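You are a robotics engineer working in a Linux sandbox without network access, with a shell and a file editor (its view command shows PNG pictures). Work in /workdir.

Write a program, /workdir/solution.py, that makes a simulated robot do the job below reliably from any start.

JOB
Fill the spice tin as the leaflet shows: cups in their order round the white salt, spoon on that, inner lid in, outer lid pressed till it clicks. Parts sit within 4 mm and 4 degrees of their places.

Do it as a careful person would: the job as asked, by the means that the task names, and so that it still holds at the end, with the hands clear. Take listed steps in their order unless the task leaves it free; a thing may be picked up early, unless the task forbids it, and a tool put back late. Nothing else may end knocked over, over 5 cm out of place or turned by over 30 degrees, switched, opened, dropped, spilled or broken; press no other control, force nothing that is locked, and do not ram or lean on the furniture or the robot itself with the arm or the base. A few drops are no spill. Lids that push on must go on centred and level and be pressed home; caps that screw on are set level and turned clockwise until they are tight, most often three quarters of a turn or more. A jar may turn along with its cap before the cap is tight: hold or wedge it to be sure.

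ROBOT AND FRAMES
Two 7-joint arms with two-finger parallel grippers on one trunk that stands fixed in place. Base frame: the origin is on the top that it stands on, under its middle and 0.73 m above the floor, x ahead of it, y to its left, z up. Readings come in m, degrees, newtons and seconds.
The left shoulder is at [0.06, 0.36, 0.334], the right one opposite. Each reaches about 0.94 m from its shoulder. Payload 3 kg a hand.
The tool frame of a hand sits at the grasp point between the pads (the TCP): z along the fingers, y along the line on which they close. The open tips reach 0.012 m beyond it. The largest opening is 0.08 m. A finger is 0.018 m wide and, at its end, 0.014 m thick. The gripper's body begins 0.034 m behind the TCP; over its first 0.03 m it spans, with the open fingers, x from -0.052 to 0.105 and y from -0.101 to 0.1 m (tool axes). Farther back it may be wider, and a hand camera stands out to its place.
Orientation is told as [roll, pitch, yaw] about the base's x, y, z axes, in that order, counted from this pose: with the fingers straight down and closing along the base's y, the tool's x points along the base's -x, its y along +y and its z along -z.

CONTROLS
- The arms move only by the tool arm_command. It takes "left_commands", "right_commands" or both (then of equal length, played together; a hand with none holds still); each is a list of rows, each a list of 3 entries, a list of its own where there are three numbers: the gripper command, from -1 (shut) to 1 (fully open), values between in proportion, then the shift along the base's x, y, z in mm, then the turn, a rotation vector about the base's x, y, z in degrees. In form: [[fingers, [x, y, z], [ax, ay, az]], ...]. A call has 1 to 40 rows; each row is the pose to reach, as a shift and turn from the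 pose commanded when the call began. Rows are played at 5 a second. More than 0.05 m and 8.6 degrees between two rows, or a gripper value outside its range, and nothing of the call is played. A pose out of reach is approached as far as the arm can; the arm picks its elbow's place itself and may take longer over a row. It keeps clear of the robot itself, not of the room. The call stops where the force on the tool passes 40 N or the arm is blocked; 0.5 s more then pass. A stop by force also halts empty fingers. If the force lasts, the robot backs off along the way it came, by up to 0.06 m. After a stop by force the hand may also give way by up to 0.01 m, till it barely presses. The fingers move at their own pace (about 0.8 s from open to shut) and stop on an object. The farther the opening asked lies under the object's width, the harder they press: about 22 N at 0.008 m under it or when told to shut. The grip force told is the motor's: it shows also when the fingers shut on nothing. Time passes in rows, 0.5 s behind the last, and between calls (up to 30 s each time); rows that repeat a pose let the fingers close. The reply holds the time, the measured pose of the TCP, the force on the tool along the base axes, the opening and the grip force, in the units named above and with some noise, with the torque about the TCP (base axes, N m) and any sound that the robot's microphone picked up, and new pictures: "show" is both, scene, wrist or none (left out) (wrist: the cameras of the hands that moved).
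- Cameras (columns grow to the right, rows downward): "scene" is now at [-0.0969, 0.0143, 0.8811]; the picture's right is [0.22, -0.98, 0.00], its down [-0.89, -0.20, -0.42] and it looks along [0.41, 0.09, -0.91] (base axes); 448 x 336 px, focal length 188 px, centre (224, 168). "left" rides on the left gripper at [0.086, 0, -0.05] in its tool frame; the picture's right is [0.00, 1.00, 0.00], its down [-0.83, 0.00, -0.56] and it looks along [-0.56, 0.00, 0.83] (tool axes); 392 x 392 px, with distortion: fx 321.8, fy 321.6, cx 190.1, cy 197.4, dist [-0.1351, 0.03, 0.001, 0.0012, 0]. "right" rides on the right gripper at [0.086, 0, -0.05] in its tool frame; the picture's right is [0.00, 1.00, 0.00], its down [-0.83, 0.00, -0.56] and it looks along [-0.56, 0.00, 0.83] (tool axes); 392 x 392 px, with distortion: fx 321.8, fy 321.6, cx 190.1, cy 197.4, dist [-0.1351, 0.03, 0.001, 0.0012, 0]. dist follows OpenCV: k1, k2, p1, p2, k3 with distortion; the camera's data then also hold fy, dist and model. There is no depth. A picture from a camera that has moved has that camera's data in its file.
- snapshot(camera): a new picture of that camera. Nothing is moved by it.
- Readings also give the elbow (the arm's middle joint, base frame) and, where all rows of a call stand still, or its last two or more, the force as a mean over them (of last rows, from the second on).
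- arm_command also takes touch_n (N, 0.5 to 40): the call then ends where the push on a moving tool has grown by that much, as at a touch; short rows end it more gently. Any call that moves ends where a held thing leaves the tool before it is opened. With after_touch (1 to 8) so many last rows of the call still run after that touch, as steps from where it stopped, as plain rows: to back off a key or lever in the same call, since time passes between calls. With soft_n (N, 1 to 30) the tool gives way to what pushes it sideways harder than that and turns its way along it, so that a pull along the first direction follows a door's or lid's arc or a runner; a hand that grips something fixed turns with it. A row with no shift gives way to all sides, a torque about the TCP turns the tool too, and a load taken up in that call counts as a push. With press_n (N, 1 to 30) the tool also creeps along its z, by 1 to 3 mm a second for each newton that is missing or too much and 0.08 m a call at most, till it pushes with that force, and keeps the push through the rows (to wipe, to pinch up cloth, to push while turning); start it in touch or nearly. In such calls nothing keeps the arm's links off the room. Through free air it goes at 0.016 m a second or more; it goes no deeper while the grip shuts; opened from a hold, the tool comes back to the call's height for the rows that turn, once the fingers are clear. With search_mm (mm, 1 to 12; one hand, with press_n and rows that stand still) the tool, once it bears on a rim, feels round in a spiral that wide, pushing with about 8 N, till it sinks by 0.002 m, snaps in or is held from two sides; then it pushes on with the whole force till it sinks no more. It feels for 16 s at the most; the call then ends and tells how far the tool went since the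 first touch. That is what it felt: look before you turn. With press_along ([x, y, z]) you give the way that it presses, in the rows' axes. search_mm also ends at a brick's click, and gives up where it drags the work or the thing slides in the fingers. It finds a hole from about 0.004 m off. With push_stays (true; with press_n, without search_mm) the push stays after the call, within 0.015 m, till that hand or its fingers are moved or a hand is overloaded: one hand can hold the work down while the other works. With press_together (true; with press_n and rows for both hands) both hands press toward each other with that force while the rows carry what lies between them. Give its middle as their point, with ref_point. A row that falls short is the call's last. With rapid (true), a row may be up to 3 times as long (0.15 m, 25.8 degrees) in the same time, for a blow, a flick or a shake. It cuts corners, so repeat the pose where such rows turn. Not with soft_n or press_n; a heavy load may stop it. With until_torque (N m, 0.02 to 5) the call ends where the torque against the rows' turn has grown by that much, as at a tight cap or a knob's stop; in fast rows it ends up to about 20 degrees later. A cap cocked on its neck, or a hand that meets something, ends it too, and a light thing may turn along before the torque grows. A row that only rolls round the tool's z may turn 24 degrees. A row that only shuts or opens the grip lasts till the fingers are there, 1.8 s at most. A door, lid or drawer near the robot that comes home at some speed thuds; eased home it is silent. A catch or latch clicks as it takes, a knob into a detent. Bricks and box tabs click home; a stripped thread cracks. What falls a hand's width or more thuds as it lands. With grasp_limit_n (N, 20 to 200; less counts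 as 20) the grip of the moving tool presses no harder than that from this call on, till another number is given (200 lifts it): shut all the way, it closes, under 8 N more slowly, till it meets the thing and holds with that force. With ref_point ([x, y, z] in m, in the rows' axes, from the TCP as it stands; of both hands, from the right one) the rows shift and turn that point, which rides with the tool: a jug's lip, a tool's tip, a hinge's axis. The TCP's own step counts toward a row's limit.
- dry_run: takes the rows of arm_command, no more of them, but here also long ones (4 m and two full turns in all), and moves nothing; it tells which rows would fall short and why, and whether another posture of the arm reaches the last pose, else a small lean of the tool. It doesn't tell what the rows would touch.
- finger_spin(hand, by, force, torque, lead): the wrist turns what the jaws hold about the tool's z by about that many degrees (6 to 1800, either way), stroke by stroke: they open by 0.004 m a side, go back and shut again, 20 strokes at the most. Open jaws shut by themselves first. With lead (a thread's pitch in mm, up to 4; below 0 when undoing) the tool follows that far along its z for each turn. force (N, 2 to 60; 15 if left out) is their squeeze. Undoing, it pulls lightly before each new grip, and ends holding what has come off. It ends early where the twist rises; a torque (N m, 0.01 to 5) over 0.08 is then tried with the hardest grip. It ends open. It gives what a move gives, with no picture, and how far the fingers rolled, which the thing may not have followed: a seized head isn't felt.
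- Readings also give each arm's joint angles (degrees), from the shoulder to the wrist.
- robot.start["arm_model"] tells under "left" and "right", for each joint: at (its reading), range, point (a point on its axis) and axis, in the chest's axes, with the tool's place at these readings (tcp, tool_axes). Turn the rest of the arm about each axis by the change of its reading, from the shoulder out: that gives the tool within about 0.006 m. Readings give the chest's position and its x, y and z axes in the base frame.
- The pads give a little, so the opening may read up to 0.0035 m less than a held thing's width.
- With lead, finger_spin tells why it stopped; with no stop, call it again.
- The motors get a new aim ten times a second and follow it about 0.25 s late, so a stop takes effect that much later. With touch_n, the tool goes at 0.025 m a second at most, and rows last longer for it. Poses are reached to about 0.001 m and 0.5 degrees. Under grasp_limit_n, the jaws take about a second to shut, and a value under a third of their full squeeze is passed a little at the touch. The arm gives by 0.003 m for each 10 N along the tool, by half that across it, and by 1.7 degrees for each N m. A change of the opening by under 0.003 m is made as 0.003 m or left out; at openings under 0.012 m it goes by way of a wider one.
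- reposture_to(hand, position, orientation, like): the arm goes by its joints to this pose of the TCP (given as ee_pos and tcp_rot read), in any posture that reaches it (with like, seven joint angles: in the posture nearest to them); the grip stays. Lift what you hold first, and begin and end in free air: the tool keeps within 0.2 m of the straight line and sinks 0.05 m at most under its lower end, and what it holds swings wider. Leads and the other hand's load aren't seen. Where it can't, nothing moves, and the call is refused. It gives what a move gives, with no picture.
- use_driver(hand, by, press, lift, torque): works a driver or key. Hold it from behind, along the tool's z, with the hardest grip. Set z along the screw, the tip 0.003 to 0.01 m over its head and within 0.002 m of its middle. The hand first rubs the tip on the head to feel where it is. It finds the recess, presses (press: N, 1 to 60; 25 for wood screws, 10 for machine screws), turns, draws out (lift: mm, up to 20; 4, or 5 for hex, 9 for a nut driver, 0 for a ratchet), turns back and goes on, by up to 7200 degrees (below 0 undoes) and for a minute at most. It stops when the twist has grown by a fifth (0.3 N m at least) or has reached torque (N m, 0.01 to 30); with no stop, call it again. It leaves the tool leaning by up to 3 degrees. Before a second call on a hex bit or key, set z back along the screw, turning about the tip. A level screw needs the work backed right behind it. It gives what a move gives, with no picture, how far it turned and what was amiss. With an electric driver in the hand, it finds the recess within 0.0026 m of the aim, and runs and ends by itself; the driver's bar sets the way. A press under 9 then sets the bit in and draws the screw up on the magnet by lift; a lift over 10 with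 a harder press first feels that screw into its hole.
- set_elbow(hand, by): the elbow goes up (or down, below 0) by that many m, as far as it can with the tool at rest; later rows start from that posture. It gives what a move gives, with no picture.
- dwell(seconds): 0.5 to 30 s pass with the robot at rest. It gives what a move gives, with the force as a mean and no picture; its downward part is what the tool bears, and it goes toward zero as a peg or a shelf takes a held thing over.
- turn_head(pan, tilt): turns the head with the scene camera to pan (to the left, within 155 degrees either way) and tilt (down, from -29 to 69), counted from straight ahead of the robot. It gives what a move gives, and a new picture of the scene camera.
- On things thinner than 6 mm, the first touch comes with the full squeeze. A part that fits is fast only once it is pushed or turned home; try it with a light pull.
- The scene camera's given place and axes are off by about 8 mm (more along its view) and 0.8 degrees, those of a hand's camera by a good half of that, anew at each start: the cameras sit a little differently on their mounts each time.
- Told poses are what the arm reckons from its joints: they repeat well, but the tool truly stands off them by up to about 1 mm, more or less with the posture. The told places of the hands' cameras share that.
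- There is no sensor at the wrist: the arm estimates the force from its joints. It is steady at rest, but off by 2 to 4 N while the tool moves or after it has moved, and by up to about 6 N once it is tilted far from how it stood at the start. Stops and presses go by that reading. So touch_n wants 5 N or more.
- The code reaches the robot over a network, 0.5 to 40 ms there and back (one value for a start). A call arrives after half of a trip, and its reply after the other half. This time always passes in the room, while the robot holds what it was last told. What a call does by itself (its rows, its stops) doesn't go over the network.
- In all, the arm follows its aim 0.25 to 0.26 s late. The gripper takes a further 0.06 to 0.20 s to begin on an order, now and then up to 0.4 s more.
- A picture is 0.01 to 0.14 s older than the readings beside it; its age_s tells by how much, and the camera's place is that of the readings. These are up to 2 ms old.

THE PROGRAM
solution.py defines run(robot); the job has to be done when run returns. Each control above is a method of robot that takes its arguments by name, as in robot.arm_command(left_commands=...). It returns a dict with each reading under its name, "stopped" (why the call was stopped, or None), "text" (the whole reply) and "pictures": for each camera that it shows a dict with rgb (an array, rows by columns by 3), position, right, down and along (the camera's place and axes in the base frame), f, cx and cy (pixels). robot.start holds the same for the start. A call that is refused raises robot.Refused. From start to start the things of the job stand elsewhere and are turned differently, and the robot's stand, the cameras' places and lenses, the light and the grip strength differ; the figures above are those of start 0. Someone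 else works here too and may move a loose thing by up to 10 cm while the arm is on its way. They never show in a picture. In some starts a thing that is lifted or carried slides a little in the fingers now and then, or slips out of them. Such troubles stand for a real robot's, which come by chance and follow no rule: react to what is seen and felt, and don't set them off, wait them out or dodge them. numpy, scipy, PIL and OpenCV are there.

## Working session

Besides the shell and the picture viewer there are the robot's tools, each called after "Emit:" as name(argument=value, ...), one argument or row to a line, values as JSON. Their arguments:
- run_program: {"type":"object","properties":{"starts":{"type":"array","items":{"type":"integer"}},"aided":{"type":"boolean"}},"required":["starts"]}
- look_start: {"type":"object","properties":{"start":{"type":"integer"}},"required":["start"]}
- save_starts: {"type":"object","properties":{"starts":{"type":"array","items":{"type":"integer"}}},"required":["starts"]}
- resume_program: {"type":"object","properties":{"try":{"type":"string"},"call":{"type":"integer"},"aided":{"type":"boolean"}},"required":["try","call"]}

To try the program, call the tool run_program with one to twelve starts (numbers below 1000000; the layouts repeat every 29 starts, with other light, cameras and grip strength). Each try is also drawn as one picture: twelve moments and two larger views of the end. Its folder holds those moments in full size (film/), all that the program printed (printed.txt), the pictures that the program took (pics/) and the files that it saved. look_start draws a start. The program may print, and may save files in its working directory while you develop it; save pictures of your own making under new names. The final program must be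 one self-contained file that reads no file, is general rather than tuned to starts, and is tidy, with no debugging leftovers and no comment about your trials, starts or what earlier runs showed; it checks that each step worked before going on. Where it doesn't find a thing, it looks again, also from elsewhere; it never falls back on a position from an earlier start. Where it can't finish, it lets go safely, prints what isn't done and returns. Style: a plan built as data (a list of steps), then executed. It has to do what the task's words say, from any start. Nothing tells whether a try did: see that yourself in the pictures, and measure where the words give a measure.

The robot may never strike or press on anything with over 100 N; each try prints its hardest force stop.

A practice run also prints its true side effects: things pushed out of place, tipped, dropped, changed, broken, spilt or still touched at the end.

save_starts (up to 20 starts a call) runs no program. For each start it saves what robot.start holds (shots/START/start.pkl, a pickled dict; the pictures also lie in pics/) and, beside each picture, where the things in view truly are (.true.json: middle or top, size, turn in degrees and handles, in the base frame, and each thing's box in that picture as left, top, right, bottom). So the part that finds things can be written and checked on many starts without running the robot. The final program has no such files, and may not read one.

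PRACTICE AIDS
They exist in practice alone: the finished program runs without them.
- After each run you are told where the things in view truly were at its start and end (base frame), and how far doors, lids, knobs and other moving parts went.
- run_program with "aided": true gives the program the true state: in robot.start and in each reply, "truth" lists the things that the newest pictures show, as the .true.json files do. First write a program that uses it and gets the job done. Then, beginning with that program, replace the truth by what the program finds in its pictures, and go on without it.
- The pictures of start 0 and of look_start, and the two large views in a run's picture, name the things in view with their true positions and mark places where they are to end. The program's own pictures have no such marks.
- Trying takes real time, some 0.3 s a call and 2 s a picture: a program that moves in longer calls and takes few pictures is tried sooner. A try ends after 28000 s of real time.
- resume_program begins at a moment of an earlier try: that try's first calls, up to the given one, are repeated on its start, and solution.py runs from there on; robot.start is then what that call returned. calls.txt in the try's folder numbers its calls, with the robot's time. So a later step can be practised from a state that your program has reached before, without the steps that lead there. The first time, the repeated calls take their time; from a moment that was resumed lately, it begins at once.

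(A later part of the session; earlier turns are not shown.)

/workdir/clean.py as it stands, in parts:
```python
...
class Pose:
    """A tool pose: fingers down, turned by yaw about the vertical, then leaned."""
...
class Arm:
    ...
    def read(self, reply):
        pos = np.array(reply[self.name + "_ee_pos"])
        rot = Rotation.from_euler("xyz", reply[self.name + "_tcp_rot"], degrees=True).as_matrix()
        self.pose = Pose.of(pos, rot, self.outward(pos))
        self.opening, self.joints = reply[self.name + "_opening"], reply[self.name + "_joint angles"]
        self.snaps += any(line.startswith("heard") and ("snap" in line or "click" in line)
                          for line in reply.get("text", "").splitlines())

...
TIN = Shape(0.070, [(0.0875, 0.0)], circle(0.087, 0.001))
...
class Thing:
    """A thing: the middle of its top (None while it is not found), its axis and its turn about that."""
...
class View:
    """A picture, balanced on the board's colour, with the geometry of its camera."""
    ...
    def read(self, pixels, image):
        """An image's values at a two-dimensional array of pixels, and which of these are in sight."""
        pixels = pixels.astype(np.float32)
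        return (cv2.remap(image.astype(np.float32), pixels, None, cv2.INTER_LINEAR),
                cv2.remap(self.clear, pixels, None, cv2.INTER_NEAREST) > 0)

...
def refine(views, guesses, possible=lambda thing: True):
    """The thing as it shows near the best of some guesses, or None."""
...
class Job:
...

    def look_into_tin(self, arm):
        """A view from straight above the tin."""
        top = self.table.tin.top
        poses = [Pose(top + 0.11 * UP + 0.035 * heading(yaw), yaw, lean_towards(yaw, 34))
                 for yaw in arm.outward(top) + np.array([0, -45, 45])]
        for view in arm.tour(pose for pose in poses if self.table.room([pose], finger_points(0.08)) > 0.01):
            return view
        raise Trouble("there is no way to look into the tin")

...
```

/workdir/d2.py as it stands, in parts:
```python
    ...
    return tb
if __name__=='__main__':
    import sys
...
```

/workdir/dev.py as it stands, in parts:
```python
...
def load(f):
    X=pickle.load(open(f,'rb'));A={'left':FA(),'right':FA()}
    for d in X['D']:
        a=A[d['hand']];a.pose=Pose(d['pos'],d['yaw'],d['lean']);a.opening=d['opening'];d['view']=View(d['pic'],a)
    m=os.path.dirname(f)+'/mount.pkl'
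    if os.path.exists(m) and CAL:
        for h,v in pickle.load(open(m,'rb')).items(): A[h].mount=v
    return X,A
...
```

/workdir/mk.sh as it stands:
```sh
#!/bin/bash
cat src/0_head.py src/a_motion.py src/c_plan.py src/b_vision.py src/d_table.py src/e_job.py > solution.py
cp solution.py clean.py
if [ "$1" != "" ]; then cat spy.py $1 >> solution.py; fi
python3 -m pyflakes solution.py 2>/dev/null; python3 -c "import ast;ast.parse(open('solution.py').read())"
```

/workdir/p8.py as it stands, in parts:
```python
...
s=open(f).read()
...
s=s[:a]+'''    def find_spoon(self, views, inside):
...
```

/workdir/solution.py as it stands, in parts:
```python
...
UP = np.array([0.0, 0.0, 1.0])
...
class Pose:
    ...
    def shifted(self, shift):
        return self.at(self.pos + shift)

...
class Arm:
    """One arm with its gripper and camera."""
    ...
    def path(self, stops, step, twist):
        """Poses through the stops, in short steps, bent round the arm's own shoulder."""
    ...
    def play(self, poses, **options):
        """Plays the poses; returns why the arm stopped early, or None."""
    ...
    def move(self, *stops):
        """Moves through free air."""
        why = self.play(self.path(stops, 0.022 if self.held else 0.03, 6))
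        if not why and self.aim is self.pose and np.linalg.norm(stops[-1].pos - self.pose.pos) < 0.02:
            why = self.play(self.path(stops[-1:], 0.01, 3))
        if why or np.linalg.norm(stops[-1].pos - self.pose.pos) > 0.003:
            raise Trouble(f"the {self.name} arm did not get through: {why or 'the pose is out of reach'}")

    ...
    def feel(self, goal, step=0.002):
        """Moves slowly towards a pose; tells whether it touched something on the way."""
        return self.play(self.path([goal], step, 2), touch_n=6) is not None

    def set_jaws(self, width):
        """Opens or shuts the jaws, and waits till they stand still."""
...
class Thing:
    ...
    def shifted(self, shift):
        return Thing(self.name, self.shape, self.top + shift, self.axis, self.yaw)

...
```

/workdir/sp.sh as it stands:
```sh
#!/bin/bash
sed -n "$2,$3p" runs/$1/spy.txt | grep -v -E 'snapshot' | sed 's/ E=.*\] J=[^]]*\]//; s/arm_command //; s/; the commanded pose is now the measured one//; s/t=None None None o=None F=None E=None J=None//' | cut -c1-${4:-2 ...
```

```bash
cd /workdir && echo 55; ./sp.sh 039_start55 196 212 190; grep -E '^(18|19|20|21)[0-9] ' runs/039_start55/log.txt | cut -c1-220; echo 63; ./sp.sh 039_start63 608 618 190; ./sp.sh 039_start63 92 96 190;  grep -E '^(4[0-9]|5[0-9]|6[0-9])[0-9] ' runs/039_start63/log.txt | grep -v -E '^[0-9]+     (board|nig|chil|fenn|rock|cumin|inner|outer|turm)' | cut -c1-200; ./sp.sh 039_start63 459 465 190
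```

```text
55
196 dry_run left {}  every row is in reach
197 left {} t=343.9 [0.3616, -0.0307, 0.1915] [-0.3, 34.4, -52.6] o=0.0799 F=[2.8, -1.6, 2.5] 
199 left {} t=347.4 [0.3585, 0.2203, 0.1995] [-0.3, 0.1, -25.5] o=0.0799 F=[-0.1, -2.1, -0.4] 
200 dry_run left {}  every row is in reach
201 left {} t=349.7 [0.3326, 0.2331, 0.1355] [-0.2, 0.2, -25.5] o=0.0 F=[1.6, -2.5, 1.9] 
203 left {'touch_n': 6} t=352.4 [0.3324, 0.2305, 0.0909] [-0.3, 0.2, -25.5] o=0.0 F=[1.7, -2.7, 2.2] 
205 left {'touch_n': 6} t=357.2 [0.3317, 0.2312, 0.0503] [-0.3, 0.2, -25.5] o=0.0 F=[2.1, -2.0, 1.5] 
206 left {} t=358.1 [0.332, 0.2309, 0.0506] [-0.3, 0.1, -25.5] o=0.0052 F=[3.1, -1.8, 0.0] stopped in row 1 (left hand): the force on the tool passed its limit at 40 N (the readings are from
207 left {} t=359.2 [0.332, 0.2309, 0.0504] [-0.3, 0.0, -25.5] o=0.0182 F=[2.6, -2.2, 0.9] 
208 left {} t=360.0 [0.332, 0.2309, 0.0504] [-0.3, 0.0, -25.5] o=0.0182 F=[2.6, -2.0, 0.8] 
209 left {} t=361.3 [0.3316, 0.2313, 0.11] [0.0, -0.1, -25.0] o=0.018 F=[0.5, -1.3, -1.5] 
210 left {} t=365.7 [0.3678, 0.0453, 0.1361] [-0.1, 0.0, -120.0] o=0.018 F=[2.4, -0.4, -1.1] 
212 left {} t=366.5 [0.3679, 0.0434, 0.1358] [-0.1, 0.0, -119.9] o=0.018 F=[2.5, -0.4, -1.1] 
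180   sight rock salt [421.5, 231.8, 50.0] t0@0 [-1.9 -2.1  0. ]
182   sight rock salt [422.4, 231.4, 50.0] t0@0 [ 0.9 -0.4  0. ]
191   down 0.3 o 0.0191
198   inspect salt[-0.4 -0.3] turm[-0.5 -0.1] nige[-0.7  0.2] chil[ 1.1 -0.8] fenn[ 0.5 -1. ] rock[-0.6 -0.5]
200 TAKE cumin left yaw -25 lean 0 size (0.017, 0.021)
202   sight cumin [332.5, 230.4, 50.0] t0@0 [-0.6 -2.1  0. ]
204   sight cumin [332.2, 230.8, 50.0] t0@0 [-0.3  0.3  0. ]
214   down -0.1 o 0.0187
63
608 left {'touch_n': 6} t=1019.5 [0.3354, 0.0964, 0.1056] [0.3, 0.0, -43.8] o=0.0317 F=[1.6, 0.6, 1.1] 
609 left {'touch_n': 6} t=1021.8 [0.3351, 0.0964, 0.1005] [0.2, 0.1, -43.9] o=0.0317 F=[2.1, 1.1, 1.3] stopped in row 9 (left hand): the force on the tool changed by as much as was asked; th
610 left {'press_n': 12, 'press_along': [0, 0, -1]} t=1024.3 [0.3354, 0.0958, 0.1005] [0.2, 0.0, -43.9] o=0.0317 F=[0.6, 2.1, 10.0] 
611 left {'press_n': 20, 'press_along': [0, 0, -1]} t=1026.8 [0.3356, 0.0957, 0.1003] [0.2, -0.1, -43.9] o=0.0317 F=[-1.3, 2.3, 17.7] 
612 left {'press_n': 30, 'press_along': [0, 0, -1]} t=1029.4 [0.3356, 0.0958, 0.0993] [0.3, -0.3, -43.9] o=0.0317 F=[-4.8, 5.2, 29.2] heard: snap
613 left {} t=1031.9 [0.3349, 0.0963, 0.0989] [0.3, -0.3, -43.9] o=0.0458 F=[1.9, 0.5, 1.2] 
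614 left {} t=1032.7 [0.3349, 0.0963, 0.0989] [0.3, -0.3, -43.9] o=0.0458 F=[1.9, 0.6, 1.2] 
615 left {} t=1033.5 [0.3349, 0.0962, 0.0979] [0.1, -0.3, -43.9] o=0.0458 F=[1.7, 0.6, 1.3] stopped in row 2 (left hand): the force on the tool passed its limit at 40 N (the readings are fro
616 left {} t=1034.6 [0.3353, 0.0963, 0.1855] [0.2, 0.0, -44.0] o=0.0458 F=[0.9, 0.5, 0.4] 
618 left {} t=1040.8 [0.2999, 0.7, 0.2396] [0.0, 0.0, 44.9] o=0.0458 F=[0.2, -1.0, 1.1] 
92 left {'touch_n': 6} t=154.2 [0.1378, 0.144, 0.0829] [16.5, 7.8, -32.2] o=0.0715 F=[0.4, 0.9, 1.6] 
94 left {'touch_n': 6} t=158.4 [0.1401, 0.1539, 0.0536] [15.2, 10.7, -32.4] o=0.0715 F=[1.1, 1.3, 2.1] left hand out of reach, approached as far as the arm can: row 18 (row 18: the arm would
95 left {} t=159.4 [0.1402, 0.1406, 0.094] [15.5, 10.6, -32.1] o=0.0715 F=[2.1, -1.0, -0.2] 
96 dry_run left {}  every row is in reach
416   tin right [336.4, 96.8, 82.0] t0@0 [ 2.3  2.4 -0.1  0.2 -0.6 -0.1]
419   sight spoon [333.7, 97.3, 46.0] t0@0 yaw 89.7 [-0.7 -2.1  0. ]
421   sight spoon [333.6, 95.8, 46.0] t0@0 yaw 89.6 [-0.1 -1.5  0. ]
430   down -0.0 o 0.007
437   inspect spoo[1.1 4.3]89.5 NOT DONE
440 TAKE spoon left yaw -91 lean 0 size (0.004, 0.0095)
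458   tin left [335.1, 95.9, 82.0] t0@0 [-0.3 -3.  -2.4 -0.   0.3  0.1]
460   sight spoon [335.3, 100.8, 46.0] t0@0 yaw 91.0 [-0.8  0.6  0. ]
462   sight spoon [334.7, 101.3, 46.0] t0@0 yaw 90.9 [-0.6  0.5  0. ]
463 TROUBLE the hand did not get to the spoon
464 SURVEY
501   tin left [335.1, 96.8, 82.0] t0@0 [ 1.6 -1.9 -2.3  0.4  0.   0.4]
504     tin [335.1, 96.8, 82.0] t0@0
504     salt [336.3, 97.1, 54.0] t0@0
504     spoon [336.7, 100.5, 46.0] t0@0 yaw 89.4
507 TAKE spoon left yaw -91 lean 0 size (0.004, 0.0095)
509   sight spoon [336.2, 100.6, 46.0] t0@0 yaw 90.3 [-0.5  0.1  0. ]
511   sight spoon [335.8, 100.7, 46.0] t0@0 yaw 90.7 [-0.3  0.   0. ]
512 TROUBLE the hand did not get to the spoon
513 SURVEY
550   tin left [335.2, 96.7, 82.0] t0@0 [ 1.7 -1.6 -1.7  0.4 -0.1  0.8]
553     tin [335.2, 96.7, 82.0] t0@0
553     salt [336.4, 97.0, 54.0] t0@0
553     spoon [335.8, 100.5, 46.0] t0@0 yaw 90.9
555 TAKE spoon left yaw -89 lean 0 size (0.004, 0.0095)
557   sight spoon [335.7, 101.1, 46.0] t0@0 yaw 91.3 [-0.2  0.5  0. ]
559   sight spoon [335.3, 100.8, 46.0] t0@0 yaw 91.4 [-0.3 -0.2  0. ]
568   down -0.0 o 0.007
575   inspect spoo[0.2 1.3]90.3
577 TAKE inner lid left yaw -51 lean 0 size (0.017, 0.025)
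579   sight inner lid [442.4, -111.2, 33.0] t0@0 [-1.1  0.5  0. ]
581   sight inner lid [442.1, -111.5, 33.0] t0@0 [-0.2 -0.3  0. ]
589   down 0.1 o 0.0208
594   sight inner lid [335.5, 96.4, 75.0] t0@0 [ 0.3 -0.4  0. ]
597 TAKE outer lid left yaw -72 lean 0 size (0.025, 0.035)
599   sight outer lid [221.6, -131.9, 49.0] t0@0 [-0.1  0.4  0. ]
601   sight outer lid [221.7, -131.9, 49.0] t0@0 [0.1 0.  0. ]
609   down -0.1 o 0.0317
617   sight outer lid [335.0, 97.2, 110.0] t0@0 [-0.1  0.5  0. ]
618 cpu 79
459 left {} t=786.0 [0.3359, 0.0939, 0.1351] [0.2, 0.0, -90.2] o=0.012 F=[2.2, 1.2, 1.6] 
461 left {'touch_n': 6} t=788.6 [0.335, 0.0941, 0.09] [0.2, -0.5, -88.6] o=0.012 F=[2.3, 0.0, 0.9] 
463 left {'touch_n': 6} t=793.0 [0.3345, 0.0945, 0.0584] [0.2, -0.5, -88.6] o=0.012 F=[-0.4, 0.8, 1.9] stopped in row 19 (left hand): the force on the tool changed by as much as was asked; t
464 left {} t=793.9 [0.3339, 0.095, 0.1007] [0.2, -0.4, -88.7] o=0.012 F=[1.9, 1.0, 0.0] 
465 dry_run left {}  every row is in reach
```

```bash
cd /workdir && grep -c 'passed its limit' runs/*/spy.txt | grep -v ':0'; for s in 57 55 70 64 58 59 60 61 62 63; do echo "== $s"; awk '/TAKE spoon/{on=1} /TAKE inner/{on=0} on' runs/039_start$s/log.txt | grep -v -E '^[0-9]+     (board|nig|chil|fenn|rock|cumin|inner|outer|turm|tin)' | cut -c1-110 | head -24; done
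```

```text
runs/029_start28/spy.txt:1
runs/039_start55/spy.txt:1
runs/039_start63/spy.txt:1
== 57
242 TAKE spoon left yaw 0 lean 27 size (0.038, 0.047)
244   sight spoon [250.5, 304.9, 30.0] t0@0 yaw 90.0 [-0.9 -0.6  0. ]
246   sight spoon [250.4, 304.8, 30.0] t0@0 yaw 88.8 [-0.1 -0.2  0. ]
253   down 0.1 o 0.0427
258   sight spoon [399.8, 305.3, 22.0] t0@0 yaw 81.9 [-0.3  0.3  0. ]
260 TAKE spoon left yaw -98 lean 0 size (0.004, 0.0095)
262   sight spoon [399.2, 305.8, 22.0] t0@0 yaw 82.1 [-0.6  0.5  0. ]
264   sight spoon [399.5, 305.7, 22.0] t0@0 yaw 82.3 [ 0.3 -0.1  0. ]
273   down -0.1 o 0.0072
280   inspect spoo[-0.   1.2]90.0
== 55
224 TAKE spoon left yaw 2 lean 34 size (0.038, 0.047)
226   sight spoon [242.2, 319.8, 30.0] t0@0 yaw 91.1 [-0.6 -1.1  0. ]
228   sight spoon [241.3, 319.4, 30.0] t0@0 yaw 90.0 [-0.8 -0.4  0. ]
235   down 0.0 o 0.043
240   sight spoon [393.2, 292.8, 22.0] t0@0 yaw 79.3 [-0.8 -0.9  0. ]
242 TAKE spoon left yaw -101 lean 0 size (0.004, 0.0095)
244   sight spoon [392.8, 293.3, 22.0] t0@0 yaw 79.7 [-0.4  0.5  0. ]
246   sight spoon [392.7, 293.5, 22.0] t0@0 yaw 79.4 [-0.1  0.1  0. ]
255   down -0.4 o 0.0074
262   inspect spoo[-1.5  1.5]88.8
== 70
326 TAKE spoon left yaw 0 lean 20 size (0.038, 0.047)
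328   sight spoon [244.3, 207.6, 30.0] t0@0 yaw 88.9 [-2.1  1.2  0. ]
330   sight spoon [243.4, 207.0, 30.0] t0@0 yaw 87.7 [-0.9 -0.7  0. ]
337   down -0.5 o 0.0426
342   sight spoon [338.0, 150.2, 22.0] t0@0 yaw 98.5 [0.  0.6 0. ]
344 TAKE spoon left yaw -81 lean 0 size (0.004, 0.0095)
346   sight spoon [338.4, 151.1, 22.0] t0@0 yaw 99.2 [0.4 0.8 0. ]
348   sight spoon [339.0, 150.4, 22.0] t0@0 yaw 99.4 [ 0.6 -0.7  0. ]
357   down 2.1 o 0.0069
364   inspect spoo[-1.4  2.4]86.5 NOT DONE
366 TAKE spoon left yaw -94 lean 0 size (0.004, 0.0095)
368   sight spoon [415.1, -66.3, 46.0] t0@0 yaw 86.7 [-0.2 -0.   0. ]
370   sight spoon [415.0, -67.0, 46.0] t0@0 yaw 86.9 [-0.1 -0.6  0. ]
379   down 0.0 o 0.0071
386   inspect spoo[0.4 1.9]90.9
== 64
410 TAKE spoon left yaw -1 lean 27 size (0.038, 0.047)
412   sight spoon [245.6, 404.5, 30.0] t0@0 yaw 89.3 [-1.8 -0.2  0. ]
414   sight spoon [244.8, 404.1, 30.0] t0@0 yaw 88.2 [-0.7 -0.5  0. ]
421   down -0.1 o 0.0427
426   sight spoon [419.7, 375.4, 22.0] t0@0 yaw 93.1 [0.  0.4 0. ]
429 TAKE spoon left yaw -87 lean 0 size (0.004, 0.0095)
431   sight spoon [420.1, 376.0, 22.0] t0@0 yaw 93.4 [0.4 0.6 0. ]
433   sight spoon [419.9, 375.9, 22.0] t0@0 yaw 93.8 [-0.1 -0.   0. ]
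442   down -0.2 o 0.007
449   inspect spoo[-1.3 -0.4]89.3
== 58
278 TAKE spoon left yaw 0 lean 27 size (0.038, 0.047)
280   sight spoon [249.2, 405.3, 30.0] t0@0 yaw 90.6 [-1.2 -1.   0. ]
282   sight spoon [248.6, 405.0, 30.0] t0@0 yaw 89.4 [-0.6 -0.3  0. ]
289   down 0.0 o 0.0429
294   sight spoon [402.3, 377.2, 22.0] t0@0 yaw 93.7 [ 0.7 -0.2  0. ]
296 TAKE spoon left yaw -86 lean 0 size (0.004, 0.0095)
298   sight spoon [403.0, 377.7, 22.0] t0@0 yaw 94.0 [0.7 0.6 0. ]
300   sight spoon [402.7, 377.8, 22.0] t0@0 yaw 94.2 [-0.3  0.   0. ]
309   down -0.1 o 0.0074
316   inspect spoo[-1.3  2.9]90.5 NOT DONE
316 TROUBLE the spoon is out of reach
316 SURVEY
353   tin left [345.4, 80.6, 82.0] t0@0 [-1.9  0.7 -4.4 -0.1  0.4 -0.4]
356     salt [345.0, 79.2, 54.0] t0@0
356     spoon [344.5, 83.5, 46.0] t0@0 yaw 89.9
== 59
238 TAKE spoon left yaw 0 lean 20 size (0.038, 0.047)
240   sight spoon [250.4, 204.8, 30.0] t0@0 yaw 89.1 [-1.2 -0.5  0. ]
242   sight spoon [249.8, 204.5, 30.0] t0@0 yaw 88.3 [-0.5 -0.2  0. ]
249   down 0.0 o 0.0428
254   sight spoon [316.2, 93.1, 22.0] t0@0 yaw 89.5 [ 1.3 -0.2  0. ]
256 TAKE spoon left yaw -90 lean 0 size (0.004, 0.0095)
258   sight spoon [316.3, 93.8, 22.0] t0@0 yaw 90.4 [0.  0.7 0. ]
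260   sight spoon [316.2, 93.3, 22.0] t0@0 yaw 90.3 [-0.  -0.5  0. ]
269   down -0.2 o 0.0071
276   inspect spoo[-1.8  2.8]88.2 NOT DONE
278 TAKE spoon left yaw -92 lean 0 size (0.004, 0.0095)
280   sight spoon [343.8, -117.7, 46.0] t0@0 yaw 89.1 [-0.2 -0.9  0. ]
282   sight spoon [343.7, -118.1, 46.0] t0@0 yaw 89.0 [-0.2 -0.4  0. ]
283 TROUBLE the hand did not get to the spoon
284 SURVEY
322   tin left [345.9, -119.7, 82.0] t0@0 [-5.2 -1.2 11.7  0.   0.  -0.1]
325     salt [345.7, -119.8, 54.0] t0@0
325     spoon [343.6, -118.2, 46.0] t0@0 yaw 89.0
== 60
240 TAKE spoon left yaw -1 lean 20 size (0.038, 0.047)
242   sight spoon [246.8, 188.1, 30.0] t0@0 yaw 88.2 [-1.2 -1.2  0. ]
244   sight spoon [245.7, 187.1, 30.0] t0@0 yaw 86.9 [-1.2 -1.   0. ]
251   down 0.0 o 0.0429
256   sight spoon [334.4, 104.5, 22.0] t0@0 yaw 93.3 [0.  0.6 0. ]
258 TAKE spoon left yaw -87 lean 0 size (0.004, 0.0095)
260   sight spoon [335.0, 105.4, 22.0] t0@0 yaw 93.8 [0.6 0.8 0. ]
262   sight spoon [334.4, 105.2, 22.0] t0@0 yaw 94.8 [-0.5 -0.2  0. ]
271   down -0.3 o 0.007
278   inspect spoo[0.1 1.1]88.6
== 61
283 TAKE spoon left yaw 1 lean 27 size (0.038, 0.047)
285   sight spoon [249.8, 403.8, 30.0] t0@0 yaw 90.0 [-1.9  0.1  0. ]
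287   sight spoon [249.4, 404.0, 30.0] t0@0 yaw 88.9 [-0.4  0.3  0. ]
294   down -0.2 o 0.0429
299   sight spoon [400.6, 402.3, 22.0] t0@0 yaw 97.7 [ 1.  -0.5  0. ]
301 TAKE spoon left yaw -82 lean 0 size (0.004, 0.0095)
303   sight spoon [401.1, 404.2, 22.0] t0@0 yaw 99.3 [0.5 1.8 0. ]
305   sight spoon [400.6, 404.1, 22.0] t0@0 yaw 98.6 [-0.5 -0.   0. ]
314   down -0.1 o 0.007
321   inspect spoo[-2.9  1.1]89.2 NOT DONE
324 TAKE spoon left yaw -91 lean 0 size (0.004, 0.0095)
326   sight spoon [342.0, 80.3, 46.0] t0@0 yaw 89.7 [-0.1  0.1  0. ]
328   sight spoon [341.9, 80.9, 46.0] t0@0 yaw 89.6 [-0.   0.6  0. ]
337   down 0.1 o 0.007
344   inspect spoo[0.4 1.1]93.2 NOT DONE
346 TAKE spoon left yaw -87 lean 0 size (0.004, 0.0095)
348   sight spoon [345.4, 80.7, 46.0] t0@0 yaw 93.6 [0.  0.5 0. ]
350   sight spoon [345.1, 80.7, 46.0] t0@0 yaw 94.0 [-0.3  0.1  0. ]
359   down -0.1 o 0.007
366   inspect spoo[-1.2  1. ]90.4
== 62
222 TAKE spoon left yaw 1 lean 20 size (0.038, 0.047)
224   sight spoon [250.4, 205.2, 30.0] t0@0 yaw 89.7 [-1.2 -0.7  0. ]
226   sight spoon [249.9, 205.1, 30.0] t0@0 yaw 88.5 [-0.5 -0.1  0. ]
233   down -0.1 o 0.0428
238   sight spoon [346.0, 151.5, 22.0] t0@0 yaw 99.8 [-0.1 -0.1  0. ]
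240 TAKE spoon left yaw -80 lean 0 size (0.004, 0.0095)
242   sight spoon [346.8, 151.6, 22.0] t0@0 yaw 101.1 [0.8 0.2 0. ]
244   sight spoon [346.4, 151.8, 22.0] t0@0 yaw 101.0 [-0.4  0.1  0. ]
253   down -0.0 o 0.0073
260   inspect spoo[0.2 1.7]89.6
== 63
333 TAKE spoon left yaw 0 lean 27 size (0.038, 0.047)
335   sight spoon [250.2, 405.2, 30.0] t0@0 yaw 90.2 [-2.  -1.2  0. ]
337   sight spoon [249.8, 404.9, 30.0] t0@0 yaw 88.9 [-0.4 -0.3  0. ]
344   down 0.1 o 0.0429
349   sight spoon [404.6, 378.0, 22.0] t0@0 yaw 93.3 [1.3 0.7 0. ]
351 TAKE spoon left yaw -87 lean 0 size (0.004, 0.0095)
353   sight spoon [404.8, 379.1, 22.0] t0@0 yaw 93.5 [0.1 1.1 0. ]
355   sight spoon [404.4, 378.7, 22.0] t0@0 yaw 94.3 [-0.3 -0.4  0. ]
364   down -0.2 o 0.007
371   inspect spoo[-3.5  2. ]89.9 NOT DONE
374 TAKE spoon left yaw -90 lean 0 size (0.004, 0.0095)
376   sight spoon [331.5, 98.2, 46.0] t0@0 yaw 90.6 [ 1.9 -0.5  0. ]
378   sight spoon [331.0, 98.4, 46.0] t0@0 yaw 90.9 [-0.6  0.2  0. ]
387   down -0.3 o 0.007
394   inspect spoo[-1.9  2.7]89.8 NOT DONE
398 TAKE spoon right yaw 90 lean 0 size (0.004, 0.0095)
416   tin right [336.4, 96.8, 82.0] t0@0 [ 2.3  2.4 -0.1  0.2 -0.6 -0.1]
419   sight spoon [333.7, 97.3, 46.0] t0@0 yaw 89.7 [-0.7 -2.1  0. ]
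421   sight spoon [333.6, 95.8, 46.0] t0@0 yaw 89.6 [-0.1 -1.5  0. ]
430   down -0.0 o 0.007
437   inspect spoo[1.1 4.3]89.5 NOT DONE
440 TAKE spoon left yaw -91 lean 0 size (0.004, 0.0095)
458   tin left [335.1, 95.9, 82.0] t0@0 [-0.3 -3.  -2.4 -0.   0.3  0.1]
460   sight spoon [335.3, 100.8, 46.0] t0@0 yaw 91.0 [-0.8  0.6  0. ]
```

```bash
cd /workdir && ./sp.sh 039_start63 356 369 120;  ./sp.sh 039_start63 380 391 120; grep 'tin left' runs/039_start63/log.txt | head -3; ./sp.sh 039_start61 306 319 120; grep 'tin left' runs/039_start61/log.txt;  ./sp.sh 039_start59 261 274 120; grep 'tin left' runs/039_start59/log.txt
```

```text
356 left {'touch_n': 6} t=622.5 [0.4045, 0.3723, 0.0254] [0.1, -0.2, -85.6] o=0.0247 F=[0.7, 1.1, 1.0] 
357 left {} t=624.3 [0.4045, 0.3723, 0.0255] [0.1, -0.2, -85.6] o=0.007 F=[0.8, 1.1, 1.1] 
358 left {} t=625.0 [0.4045, 0.3723, 0.0255] [0.1, -0.2, -85.6] o=0.007 F=[0.8, 1.0, 1.1] 
359 left {} t=626.3 [0.4047, 0.3726, 0.0856] [0.1, -0.2, -85.7] o=0.007 F=[0.8, 1.3, -1.8] 
360 left {} t=630.1 [0.3327, 0.0911, 0.111] [0.0, 0.1, -89.8] o=0.007 F=[2.0, 1.6, -0.2] 
362 left {} t=630.9 [0.3328, 0.0915, 0.1115] [0.1, -0.4, -89.8] o=0.007 F=[1.2, 1.8, 1.3] 
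363 left {'touch_n': 6} t=637.3 [0.3329, 0.0917, 0.0545] [0.0, -0.4, -89.9] o=0.007 F=[3.1, 0.7, 1.3] 
364 left {'touch_n': 6} t=639.6 [0.3337, 0.0914, 0.0493] [0.1, -0.4, -89.8] o=0.007 F=[2.6, 1.4, 1.4] stopped in row 9 (
365 left {} t=641.3 [0.3332, 0.0914, 0.0494] [0.1, -0.4, -89.8] o=0.0112 F=[1.7, 1.6, 0.5] 
366 left {} t=642.0 [0.3333, 0.0914, 0.0495] [0.1, -0.4, -89.8] o=0.0112 F=[1.7, 1.6, 0.5] 
367 left {} t=643.4 [0.3336, 0.0917, 0.0609] [0.1, -0.4, -89.8] o=0.0112 F=[1.3, 1.2, -0.3] 
368 left {} t=644.5 [0.3326, 0.0923, 0.134] [0.1, -0.4, -89.8] o=0.0112 F=[1.9, 2.1, -1.8] 
369 dry_run left {}  every row is in reach
380 left {} t=665.0 [0.3316, 0.0925, 0.0504] [-0.1, -0.2, -88.9] o=0.007 F=[2.7, -0.8, 1.5] 
381 left {} t=665.7 [0.3316, 0.0925, 0.0504] [-0.1, -0.2, -88.9] o=0.007 F=[2.7, -0.9, 1.5] 
382 left {} t=667.1 [0.3309, 0.092, 0.1099] [-0.1, -0.2, -89.0] o=0.007 F=[1.4, -0.3, 0.4] 
383 left {} t=668.2 [0.3333, 0.0917, 0.1123] [-0.1, -0.2, -89.9] o=0.007 F=[0.9, 0.3, 0.0] 
385 left {} t=669.0 [0.3334, 0.0916, 0.1123] [-0.1, -0.2, -89.9] o=0.007 F=[0.9, 0.2, 0.0] 
386 left {'touch_n': 6} t=675.4 [0.3338, 0.0922, 0.0556] [-0.1, -0.2, -89.8] o=0.007 F=[2.5, 0.1, 2.7] 
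387 left {'touch_n': 6} t=677.8 [0.3334, 0.0921, 0.0501] [-0.1, -0.2, -89.9] o=0.007 F=[1.3, 0.9, 1.9] stopped in row 9 
388 left {} t=679.5 [0.3334, 0.092, 0.05] [0.0, -0.5, -89.9] o=0.012 F=[1.4, 0.5, 1.4] 
389 left {} t=680.2 [0.3334, 0.092, 0.05] [0.0, -0.5, -89.9] o=0.012 F=[1.3, 0.4, 1.4] 
390 left {} t=681.5 [0.3332, 0.092, 0.0623] [0.0, -0.5, -89.9] o=0.012 F=[-1.0, 0.3, -0.4] 
391 left {} t=682.8 [0.3335, 0.0929, 0.1353] [0.0, -0.5, -89.9] o=0.012 F=[3.1, 0.5, -1.4] 
41   tin left [333.2, 96.5, 82.0] t0@0 [ 1.6 -1.4 -2.2  0.4  0.   0.4]
133   tin left [333.2, 96.7, 82.0] t0@0 [ 1.  -1.8 -2.3  0.3  0.2  0.3]
458   tin left [335.1, 95.9, 82.0] t0@0 [-0.3 -3.  -2.4 -0.   0.3  0.1]
306 left {'touch_n': 6} t=534.9 [0.401, 0.398, 0.0258] [-0.2, 0.1, -81.2] o=0.025 F=[-0.9, -1.3, -0.2] 
307 left {} t=536.6 [0.401, 0.398, 0.0258] [-0.2, 0.1, -81.2] o=0.007 F=[-0.8, -1.2, -0.5] 
308 left {} t=537.4 [0.401, 0.398, 0.0258] [-0.2, 0.1, -81.2] o=0.007 F=[-0.7, -1.1, -0.3] 
309 left {} t=538.7 [0.4004, 0.3979, 0.0863] [-0.3, 0.2, -81.2] o=0.007 F=[0.1, -0.9, -2.2] 
310 left {} t=542.7 [0.3439, 0.0733, 0.1116] [0.0, 0.1, -89.6] o=0.007 F=[0.6, 0.6, -2.5] 
312 left {} t=543.5 [0.3438, 0.0746, 0.1117] [-0.5, 0.0, -89.6] o=0.007 F=[0.4, -1.0, -1.4] 
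313 left {'touch_n': 6} t=549.9 [0.344, 0.0741, 0.0552] [-0.5, 0.0, -89.6] o=0.007 F=[0.9, -0.7, 0.4] 
314 left {'touch_n': 6} t=552.2 [0.3448, 0.0743, 0.0497] [-0.5, 0.0, -89.5] o=0.007 F=[0.3, 0.3, 0.5] stopped in row 9 (
315 left {} t=554.0 [0.3442, 0.0743, 0.0497] [-0.5, 0.0, -89.5] o=0.0112 F=[-0.2, -0.3, 0.0] 
316 left {} t=554.7 [0.3442, 0.0743, 0.0497] [-0.5, 0.0, -89.5] o=0.0112 F=[-0.2, -0.2, 0.1] 
317 left {} t=556.1 [0.3436, 0.0746, 0.0612] [-0.5, 0.0, -89.5] o=0.0112 F=[-0.2, -0.2, -2.7] 
318 left {} t=557.4 [0.3446, 0.0749, 0.1348] [-0.5, 0.0, -89.5] o=0.0112 F=[0.5, -1.3, -1.6] 
319 dry_run left {}  every row is in reach
40   tin left [345.0, 79.1, 82.0] t0@0 [ 2.3 -6.6 -2.7  0.2  0.1 -0. ]
261 left {'touch_n': 6} t=447.8 [0.3159, 0.0877, 0.0262] [0.0, -0.1, -89.7] o=0.0248 F=[-0.4, 0.9, 1.1] 
262 left {} t=449.5 [0.3159, 0.0877, 0.0261] [0.0, -0.1, -89.6] o=0.0071 F=[-0.1, 1.0, 1.2] 
263 left {} t=450.2 [0.3159, 0.0877, 0.0262] [0.0, -0.1, -89.6] o=0.0071 F=[-0.1, 1.0, 1.1] 
264 left {} t=451.6 [0.3158, 0.0877, 0.0857] [-0.1, -0.1, -89.6] o=0.0071 F=[-1.1, 0.8, -0.8] 
265 left {} t=454.7 [0.3458, -0.1249, 0.1121] [0.0, -0.2, -90.1] o=0.0071 F=[-0.7, 2.1, 1.1] 
267 left {} t=455.5 [0.346, -0.1236, 0.1122] [0.0, -0.2, -90.1] o=0.0071 F=[-0.3, 1.5, 1.0] 
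268 left {'touch_n': 6} t=461.8 [0.3458, -0.1231, 0.0551] [0.0, -0.2, -90.1] o=0.0071 F=[-0.1, 0.6, 1.5] 
269 left {'touch_n': 6} t=464.5 [0.3459, -0.1238, 0.05] [0.0, -0.1, -90.1] o=0.0071 F=[-0.2, 1.2, 1.5] stopped in row 10
270 left {} t=466.2 [0.3456, -0.1235, 0.0499] [0.0, -0.1, -90.1] o=0.0112 F=[-0.3, 1.2, 0.2] 
271 left {} t=466.9 [0.3455, -0.1236, 0.0499] [0.0, -0.1, -90.1] o=0.0112 F=[-0.2, 1.3, 0.2] 
272 left {} t=468.2 [0.3458, -0.1235, 0.0618] [0.0, -0.1, -90.1] o=0.0112 F=[-1.1, 0.9, -1.2] 
273 left {} t=469.4 [0.3452, -0.1234, 0.1348] [0.0, -0.2, -90.1] o=0.0112 F=[0.0, 0.5, -1.1] 
274 dry_run left {}  every row is in reach
42   tin left [345.9, -119.6, 82.0] t0@0 [-5.2 -1.5 12.1 -0.1  0.1 -0.4]
322   tin left [345.9, -119.7, 82.0] t0@0 [-5.2 -1.2 11.7  0.   0.  -0.1]
```

```bash
cd /workdir && ./mk.sh && cat >> solution.py <<'E'

import pickle
def run(robot):
    robot.start.update({k:v for k,v in pickle.load(open('/workdir/shots/0/start.pkl','rb')).items() if k in('arm_model',)})
    a=Arm(robot,'left'); a.width=0.0
    def snap(tag):
        r=robot.snapshot(camera='left')
        print(tag,a.pose.pos,a.opening,[(t['name'],t['centre'],t['yaw'],t['tilt']) for t in r.get('truth',[]) if t['name'] in('spice spoon','salt cup')])
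    snap('before')
    a.feel(a.aim.shifted(-0.011*UP),0.001)
    snap('down')
    a.set_jaws(0.0115)
    snap('open')
    a.play(a.path([a.aim.shifted(0.012*UP)],0.004,2))
    snap('up')
    a.move(a.aim.shifted(0.03*UP))
    snap('up2')
E
```

```text
(no output)
```

Emit:
resume_program(
  try="runs/039_start63",
  call=363,
  aided=true,
)

```text
start 63: the program ran to its end; ended at 644 s after 10 calls; force stops 0; side effects: none; picture: runs/040_start63/film.png
truly, at the start (base frame, m): spice tin middle [0.333, 0.096, 0.047], turned -18.0 degrees; salt cup middle [0.433, 0.484, 0.027], turned -75.0 degrees; turmeric cup middle [0.149, 0.156, 0.028], turned -40.0 degrees; nigella cup middle [0.341, 0.4, 0.031], turned -90.0 degrees; chilli cup middle [0.492, 0.071, 0.031], turned 110.0 degrees; fennel cup middle [0.28, 0.301, 0.031], turned 141.0 degrees; rock salt cup middle [0.482, 0.371, 0.031], turned -29.0 degrees; cumin cup middle [0.516, 0.451, 0.031], turned -170.0 degrees; inner lid middle [0.443, -0.112, 0.023], turned -90.0 degrees; glass-topped lid middle [0.222, -0.132, 0.031], turned 86.0 degrees; spice tin leaflet middle [0.646, 0.08, 0.133], turned -90.0 degrees; teal styling board middle [0.351, 0.08, 0.006], turned -90.0 degrees; red towel middle [0.271, 0.578, 0.025], its own corners [[0.364, 0.506, 0.001], [0.257, 0.598, 0.001], [0.221, 0.512, 0.001], [0.352, 0.622, 0.001]], 21% lying open
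truly, at the end (base frame, m): spice tin middle [0.335, 0.096, 0.047], turned -18.0 degrees; salt cup middle [0.333, 0.095, 0.035], turned -117.0 degrees; turmeric cup middle [0.392, 0.097, 0.035], turned 7.0 degrees; nigella cup middle [0.361, 0.047, 0.035], turned -145.0 degrees; chilli cup middle [0.306, 0.047, 0.035], turned 23.0 degrees; fennel cup middle [0.278, 0.097, 0.035], turned -175.0 degrees; rock salt cup middle [0.306, 0.146, 0.035], turned -91.0 degrees; cumin cup middle [0.362, 0.146, 0.035], turned 58.0 degrees; spice spoon middle [0.332, 0.097, 0.041], turned -91.0 degrees; inner lid middle [0.443, -0.112, 0.023], turned -90.0 degrees; glass-topped lid middle [0.222, -0.132, 0.031], turned 86.0 degrees; teal styling board middle [0.351, 0.08, 0.006], turned -90.0 degrees; spice tin leaflet middle [0.646, 0.08, 0.133], turned -90.0 degrees; spoon rest middle [0.251, 0.405, 0.016], turned -90.0 degrees
before [0.3327 0.0915 0.0543] 0.007 [('salt cup', [0.336, 0.096, 0.035], -115.0, 0), ('spice spoon', [0.333, 0.098, 0.046], -90.0, 0)]
down [0.3332 0.0914 0.0496] 0.007 [('salt cup', [0.336, 0.096, 0.035], -115.0, 0), ('spice spoon', [0.333, 0.098, 0.041], -90.0, 0)]
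open [0.3333 0.0914 0.0496] 0.0112 [('salt cup', [0.333, 0.095, 0.035], -117.0, 0), ('spice spoon', [0.332, 0.097, 0.041], -91.0, 0)]
up [0.3332 0.0916 0.0609] 0.0112 [('salt cup', [0.333, 0.095, 0.035], -117.0, 0), ('spice spoon', [0.332, 0.097, 0.041], -91.0, 0)]
up2 [0.3329 0.0914 0.092 ] 0.0112 [('salt cup', [0.333, 0.095, 0.035], -117.0, 0), ('spice spoon', [0.332, 0.097, 0.041], -91.0, 0)]
```

```bash
cd /workdir && cat > strip.py <<'E'
import cv2,glob,numpy as np,sys
fs=[f for f in sorted(glob.glob(f'runs/{sys.argv[1]}/pics/*.png')) if 'scene' not in f]
x0,y0,x1,y1,k=map(int,sys.argv[2:7])
cv2.imwrite('/tmp/o.png',np.hstack([cv2.resize(cv2.imread(f)[y0:y1,x0:x1],None,fx=k,fy=k,interpolation=cv2.INTER_CUBIC) for f in fs]))
E
python3 strip.py 040_start63 100 170 290 392 2
```

```text
(no output)
```

View /tmp/o.png

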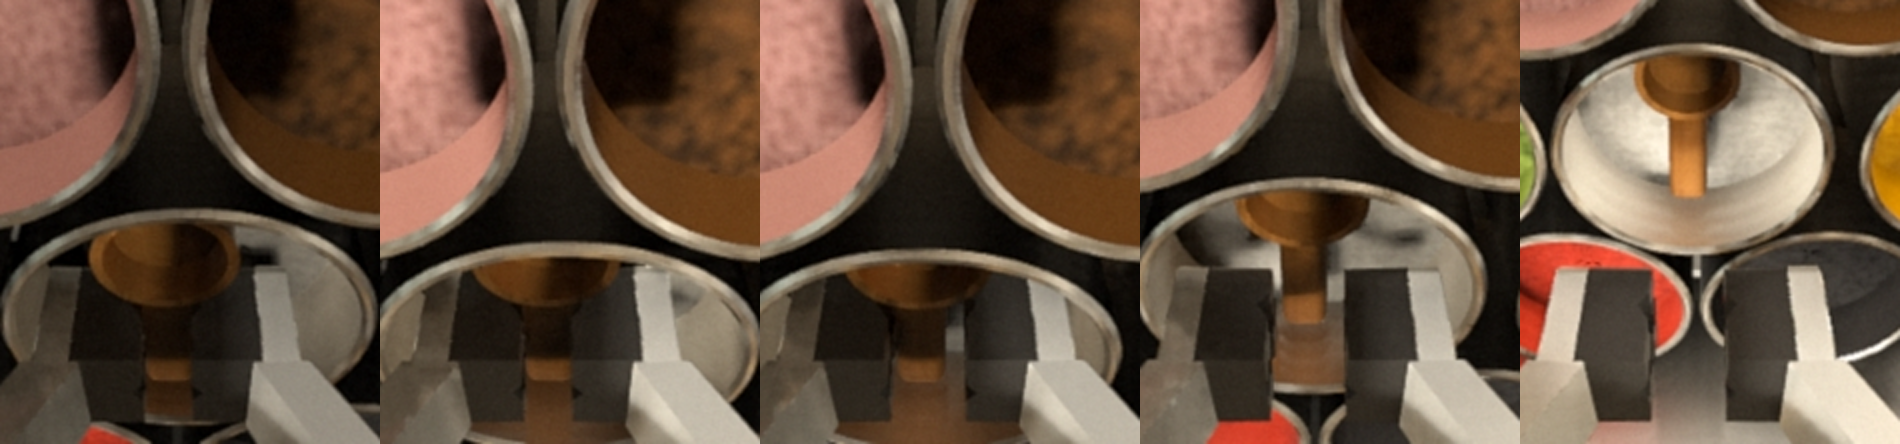

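```bash
cd /workdir && cat d2.py | head -30; cat > v30.py <<'E'
import pickle,sys
exec(open('clean.py').read())
class A: pass
def mkview(d):
    a=A();a.mount=d['mount'];a.opening=d['opening'];a.pose=Pose(d['pos'],d['yaw'],d['lean']);return View(d['pic'],a)
if __name__=='__main__':
  for r in sys.argv[1:]:
    D=pickle.load(open(f'runs/{r}/data2.pkl','rb'))['D'];o=[]
    for d in D:
        if 'look_into_tin' in d['tag']:
            t=Thing('tin',TIN,*d['known']['tin']);s=refine([mkview(d)],[t])
            o.append(f"{d['n']}{d['hand'][0]}"+('None' if s is None else str((1000*(s.top-t.top))[:2].round(1).tolist())))
    print(r,(1000*t.top[:2]).round(1),' '.join(o).replace(', ',','))
E
python3 v30.py 039_start57 039_start55 039_start70 039_start64 039_start58 039_start59 039_start60 039_start61 039_start62 039_start63
```

```text
from dev import *
def load2(r):
    D=pickle.load(open(r+'/data2.pkl','rb'))['D'];return {d['n']:d for d in D}
def view(d):
    a=FA();a.pose=Pose(d['pos'],d['yaw'],d['lean']);a.opening=d['opening'];a.mount=d['mount'];return View(d['pic'],a)
def table(d):
    tb=Table()
    for t in tb.parts+[tb.tin,tb.board]: t.top,t.axis,t.yaw=d['known'][t.name]
    return tb
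if __name__=='__main__':
    import sys
    ims=[];tags=[]
    for a in sys.argv[2:]:
        r,ns=a.split(':');D=load2('runs/'+r)
        for n in ns.split(','):
            d=D[int(n)];v=view(d);tb=table(d);ims.append(draw(v,[t for t in tb.parts+[tb.tin] if t.top is not None],k=float(sys.argv[1])));tags.append(f"{r}:{n} {d['tag']}")
    sheet(ims,int(np.ceil(1500/ims[0].shape[1]-.5)),'/tmp/o.png',tags=tags)
039_start57 [346.4 -18.9] 45l[0.1,-0.6] 67l[0.3,-0.4] 90l[0.4,-0.7] 113l[-0.4,-0.1] 136l[0.4,-0.6] 177l[0.3,-0.6] 200l[0.2,-0.7] 240l[0.3,-0.5] 280l[0.3,-0.6]
039_start55 [340.5  -3.6] 45l[0.5,0.1] 68l[0.4,-0.3] 90l[0.3,-0.3] 131l[0.6,-0.3] 153l[0.5,-0.3] 176l[0.5,-0.1] 198l[0.5,-0.4] 221l[0.5,-0.2] 262l[0.3,-0.3]
039_start70 [416.7 -68.7] 83l[0.4,0.2] 105l[0.4,0.4] 153l[-0.4,-0.6] 175l[0.5,0.1] 197l[-0.3,-0.5] 219l[-0.4,-0.6] 241l[-0.3,-0.4] 282l[-0.1,-0.3] 323l[-0.5,-0.5] 364l[-0.2,-0.3] 386l[-0.3,-0.4]
039_start64 [337.4  78.2] 44l[0.5,-0.2] 67l[0.6,-0.0] 116l[0.4,-0.1] 143l[0.5,-0.1] 171l[0.5,0.2] 219l[0.5,-0.0] 276l[0.7,0.1] 344l[0.6,-0.1] 366l[1.1,0.0] 408l[1.0,-0.1] 449l[1.1,0.1]
039_start58 [345.4  80.6] 44l[0.8,0.2] 67l[0.7,-0.0] 108l[0.9,0.2] 149l[0.8,0.1] 171l[0.2,-0.7] 212l[0.2,-0.5] 235l[0.3,-0.6] 276l[0.4,-0.7] 316l[0.5,-0.4] 356l[0.5,-0.2]
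039_start59 [ 345.9 -119.7] 45l[0.2,-0.1] 67l[-0.0,-0.3] 108l[-0.1,-0.2] 130l[0.2,-0.2] 152l[0.0,-0.1] 174l[0.2,-0.4] 196l[0.4,-0.0] 236l[0.1,-0.2] 276l[0.3,-0.0] 325l[0.1,-0.2]
039_start60 [ 359. -139.] 45l[-0.2,0.1] 85l[0.0,0.0] 107l[-0.1,-0.1] 129l[0.2,-0.1] 151l[-0.1,-0.0] 173l[-0.1,-0.2] 196l[-0.7,-0.0] 216l[-0.0,-0.0] 238l[-0.0,-0.1] 278l[-0.7,0.2]
039_start61 [345.   79.1] 43l[0.4,-0.1] 66l[0.4,-0.0] 107l[0.3,0.0] 133l[-0.0,-0.4] 191l[-0.0,-0.3] 217l[-0.1,-0.4] 259l[-0.1,-0.4] 281l[-0.1,-0.5] 321l[0.1,-0.3] 344l[-0.1,-0.3] 366l[-0.0,-0.4]
039_start62 [ 308.1 -102.6] 46l[0.6,0.2] 69l[0.4,0.1] 92l[0.6,0.0] 114l[0.5,-0.1] 136l[0.5,-0.1] 176l[0.3,-0.0] 198l[0.8,-0.2] 220l[0.5,0.1] 260l[0.4,-0.0] 378l[0.5,-0.2]
039_start63 [335.2  96.7] 44l[0.4,0.1] 86l[0.5,-0.2] 136l[0.4,-0.2] 180l[2.5,-0.0] 220l[2.8,0.1] 243l[2.6,-0.2] 283l[2.3,-0.1] 307l[2.7,-0.1] 331l[2.6,-0.3] 371l[2.6,-0.2] 394l[2.7,-0.1] 437r[0.5,-0.4] 504l[0.4,-0.1] 553l[0.0,-0.3] 575l[0.0,-0.1]
```

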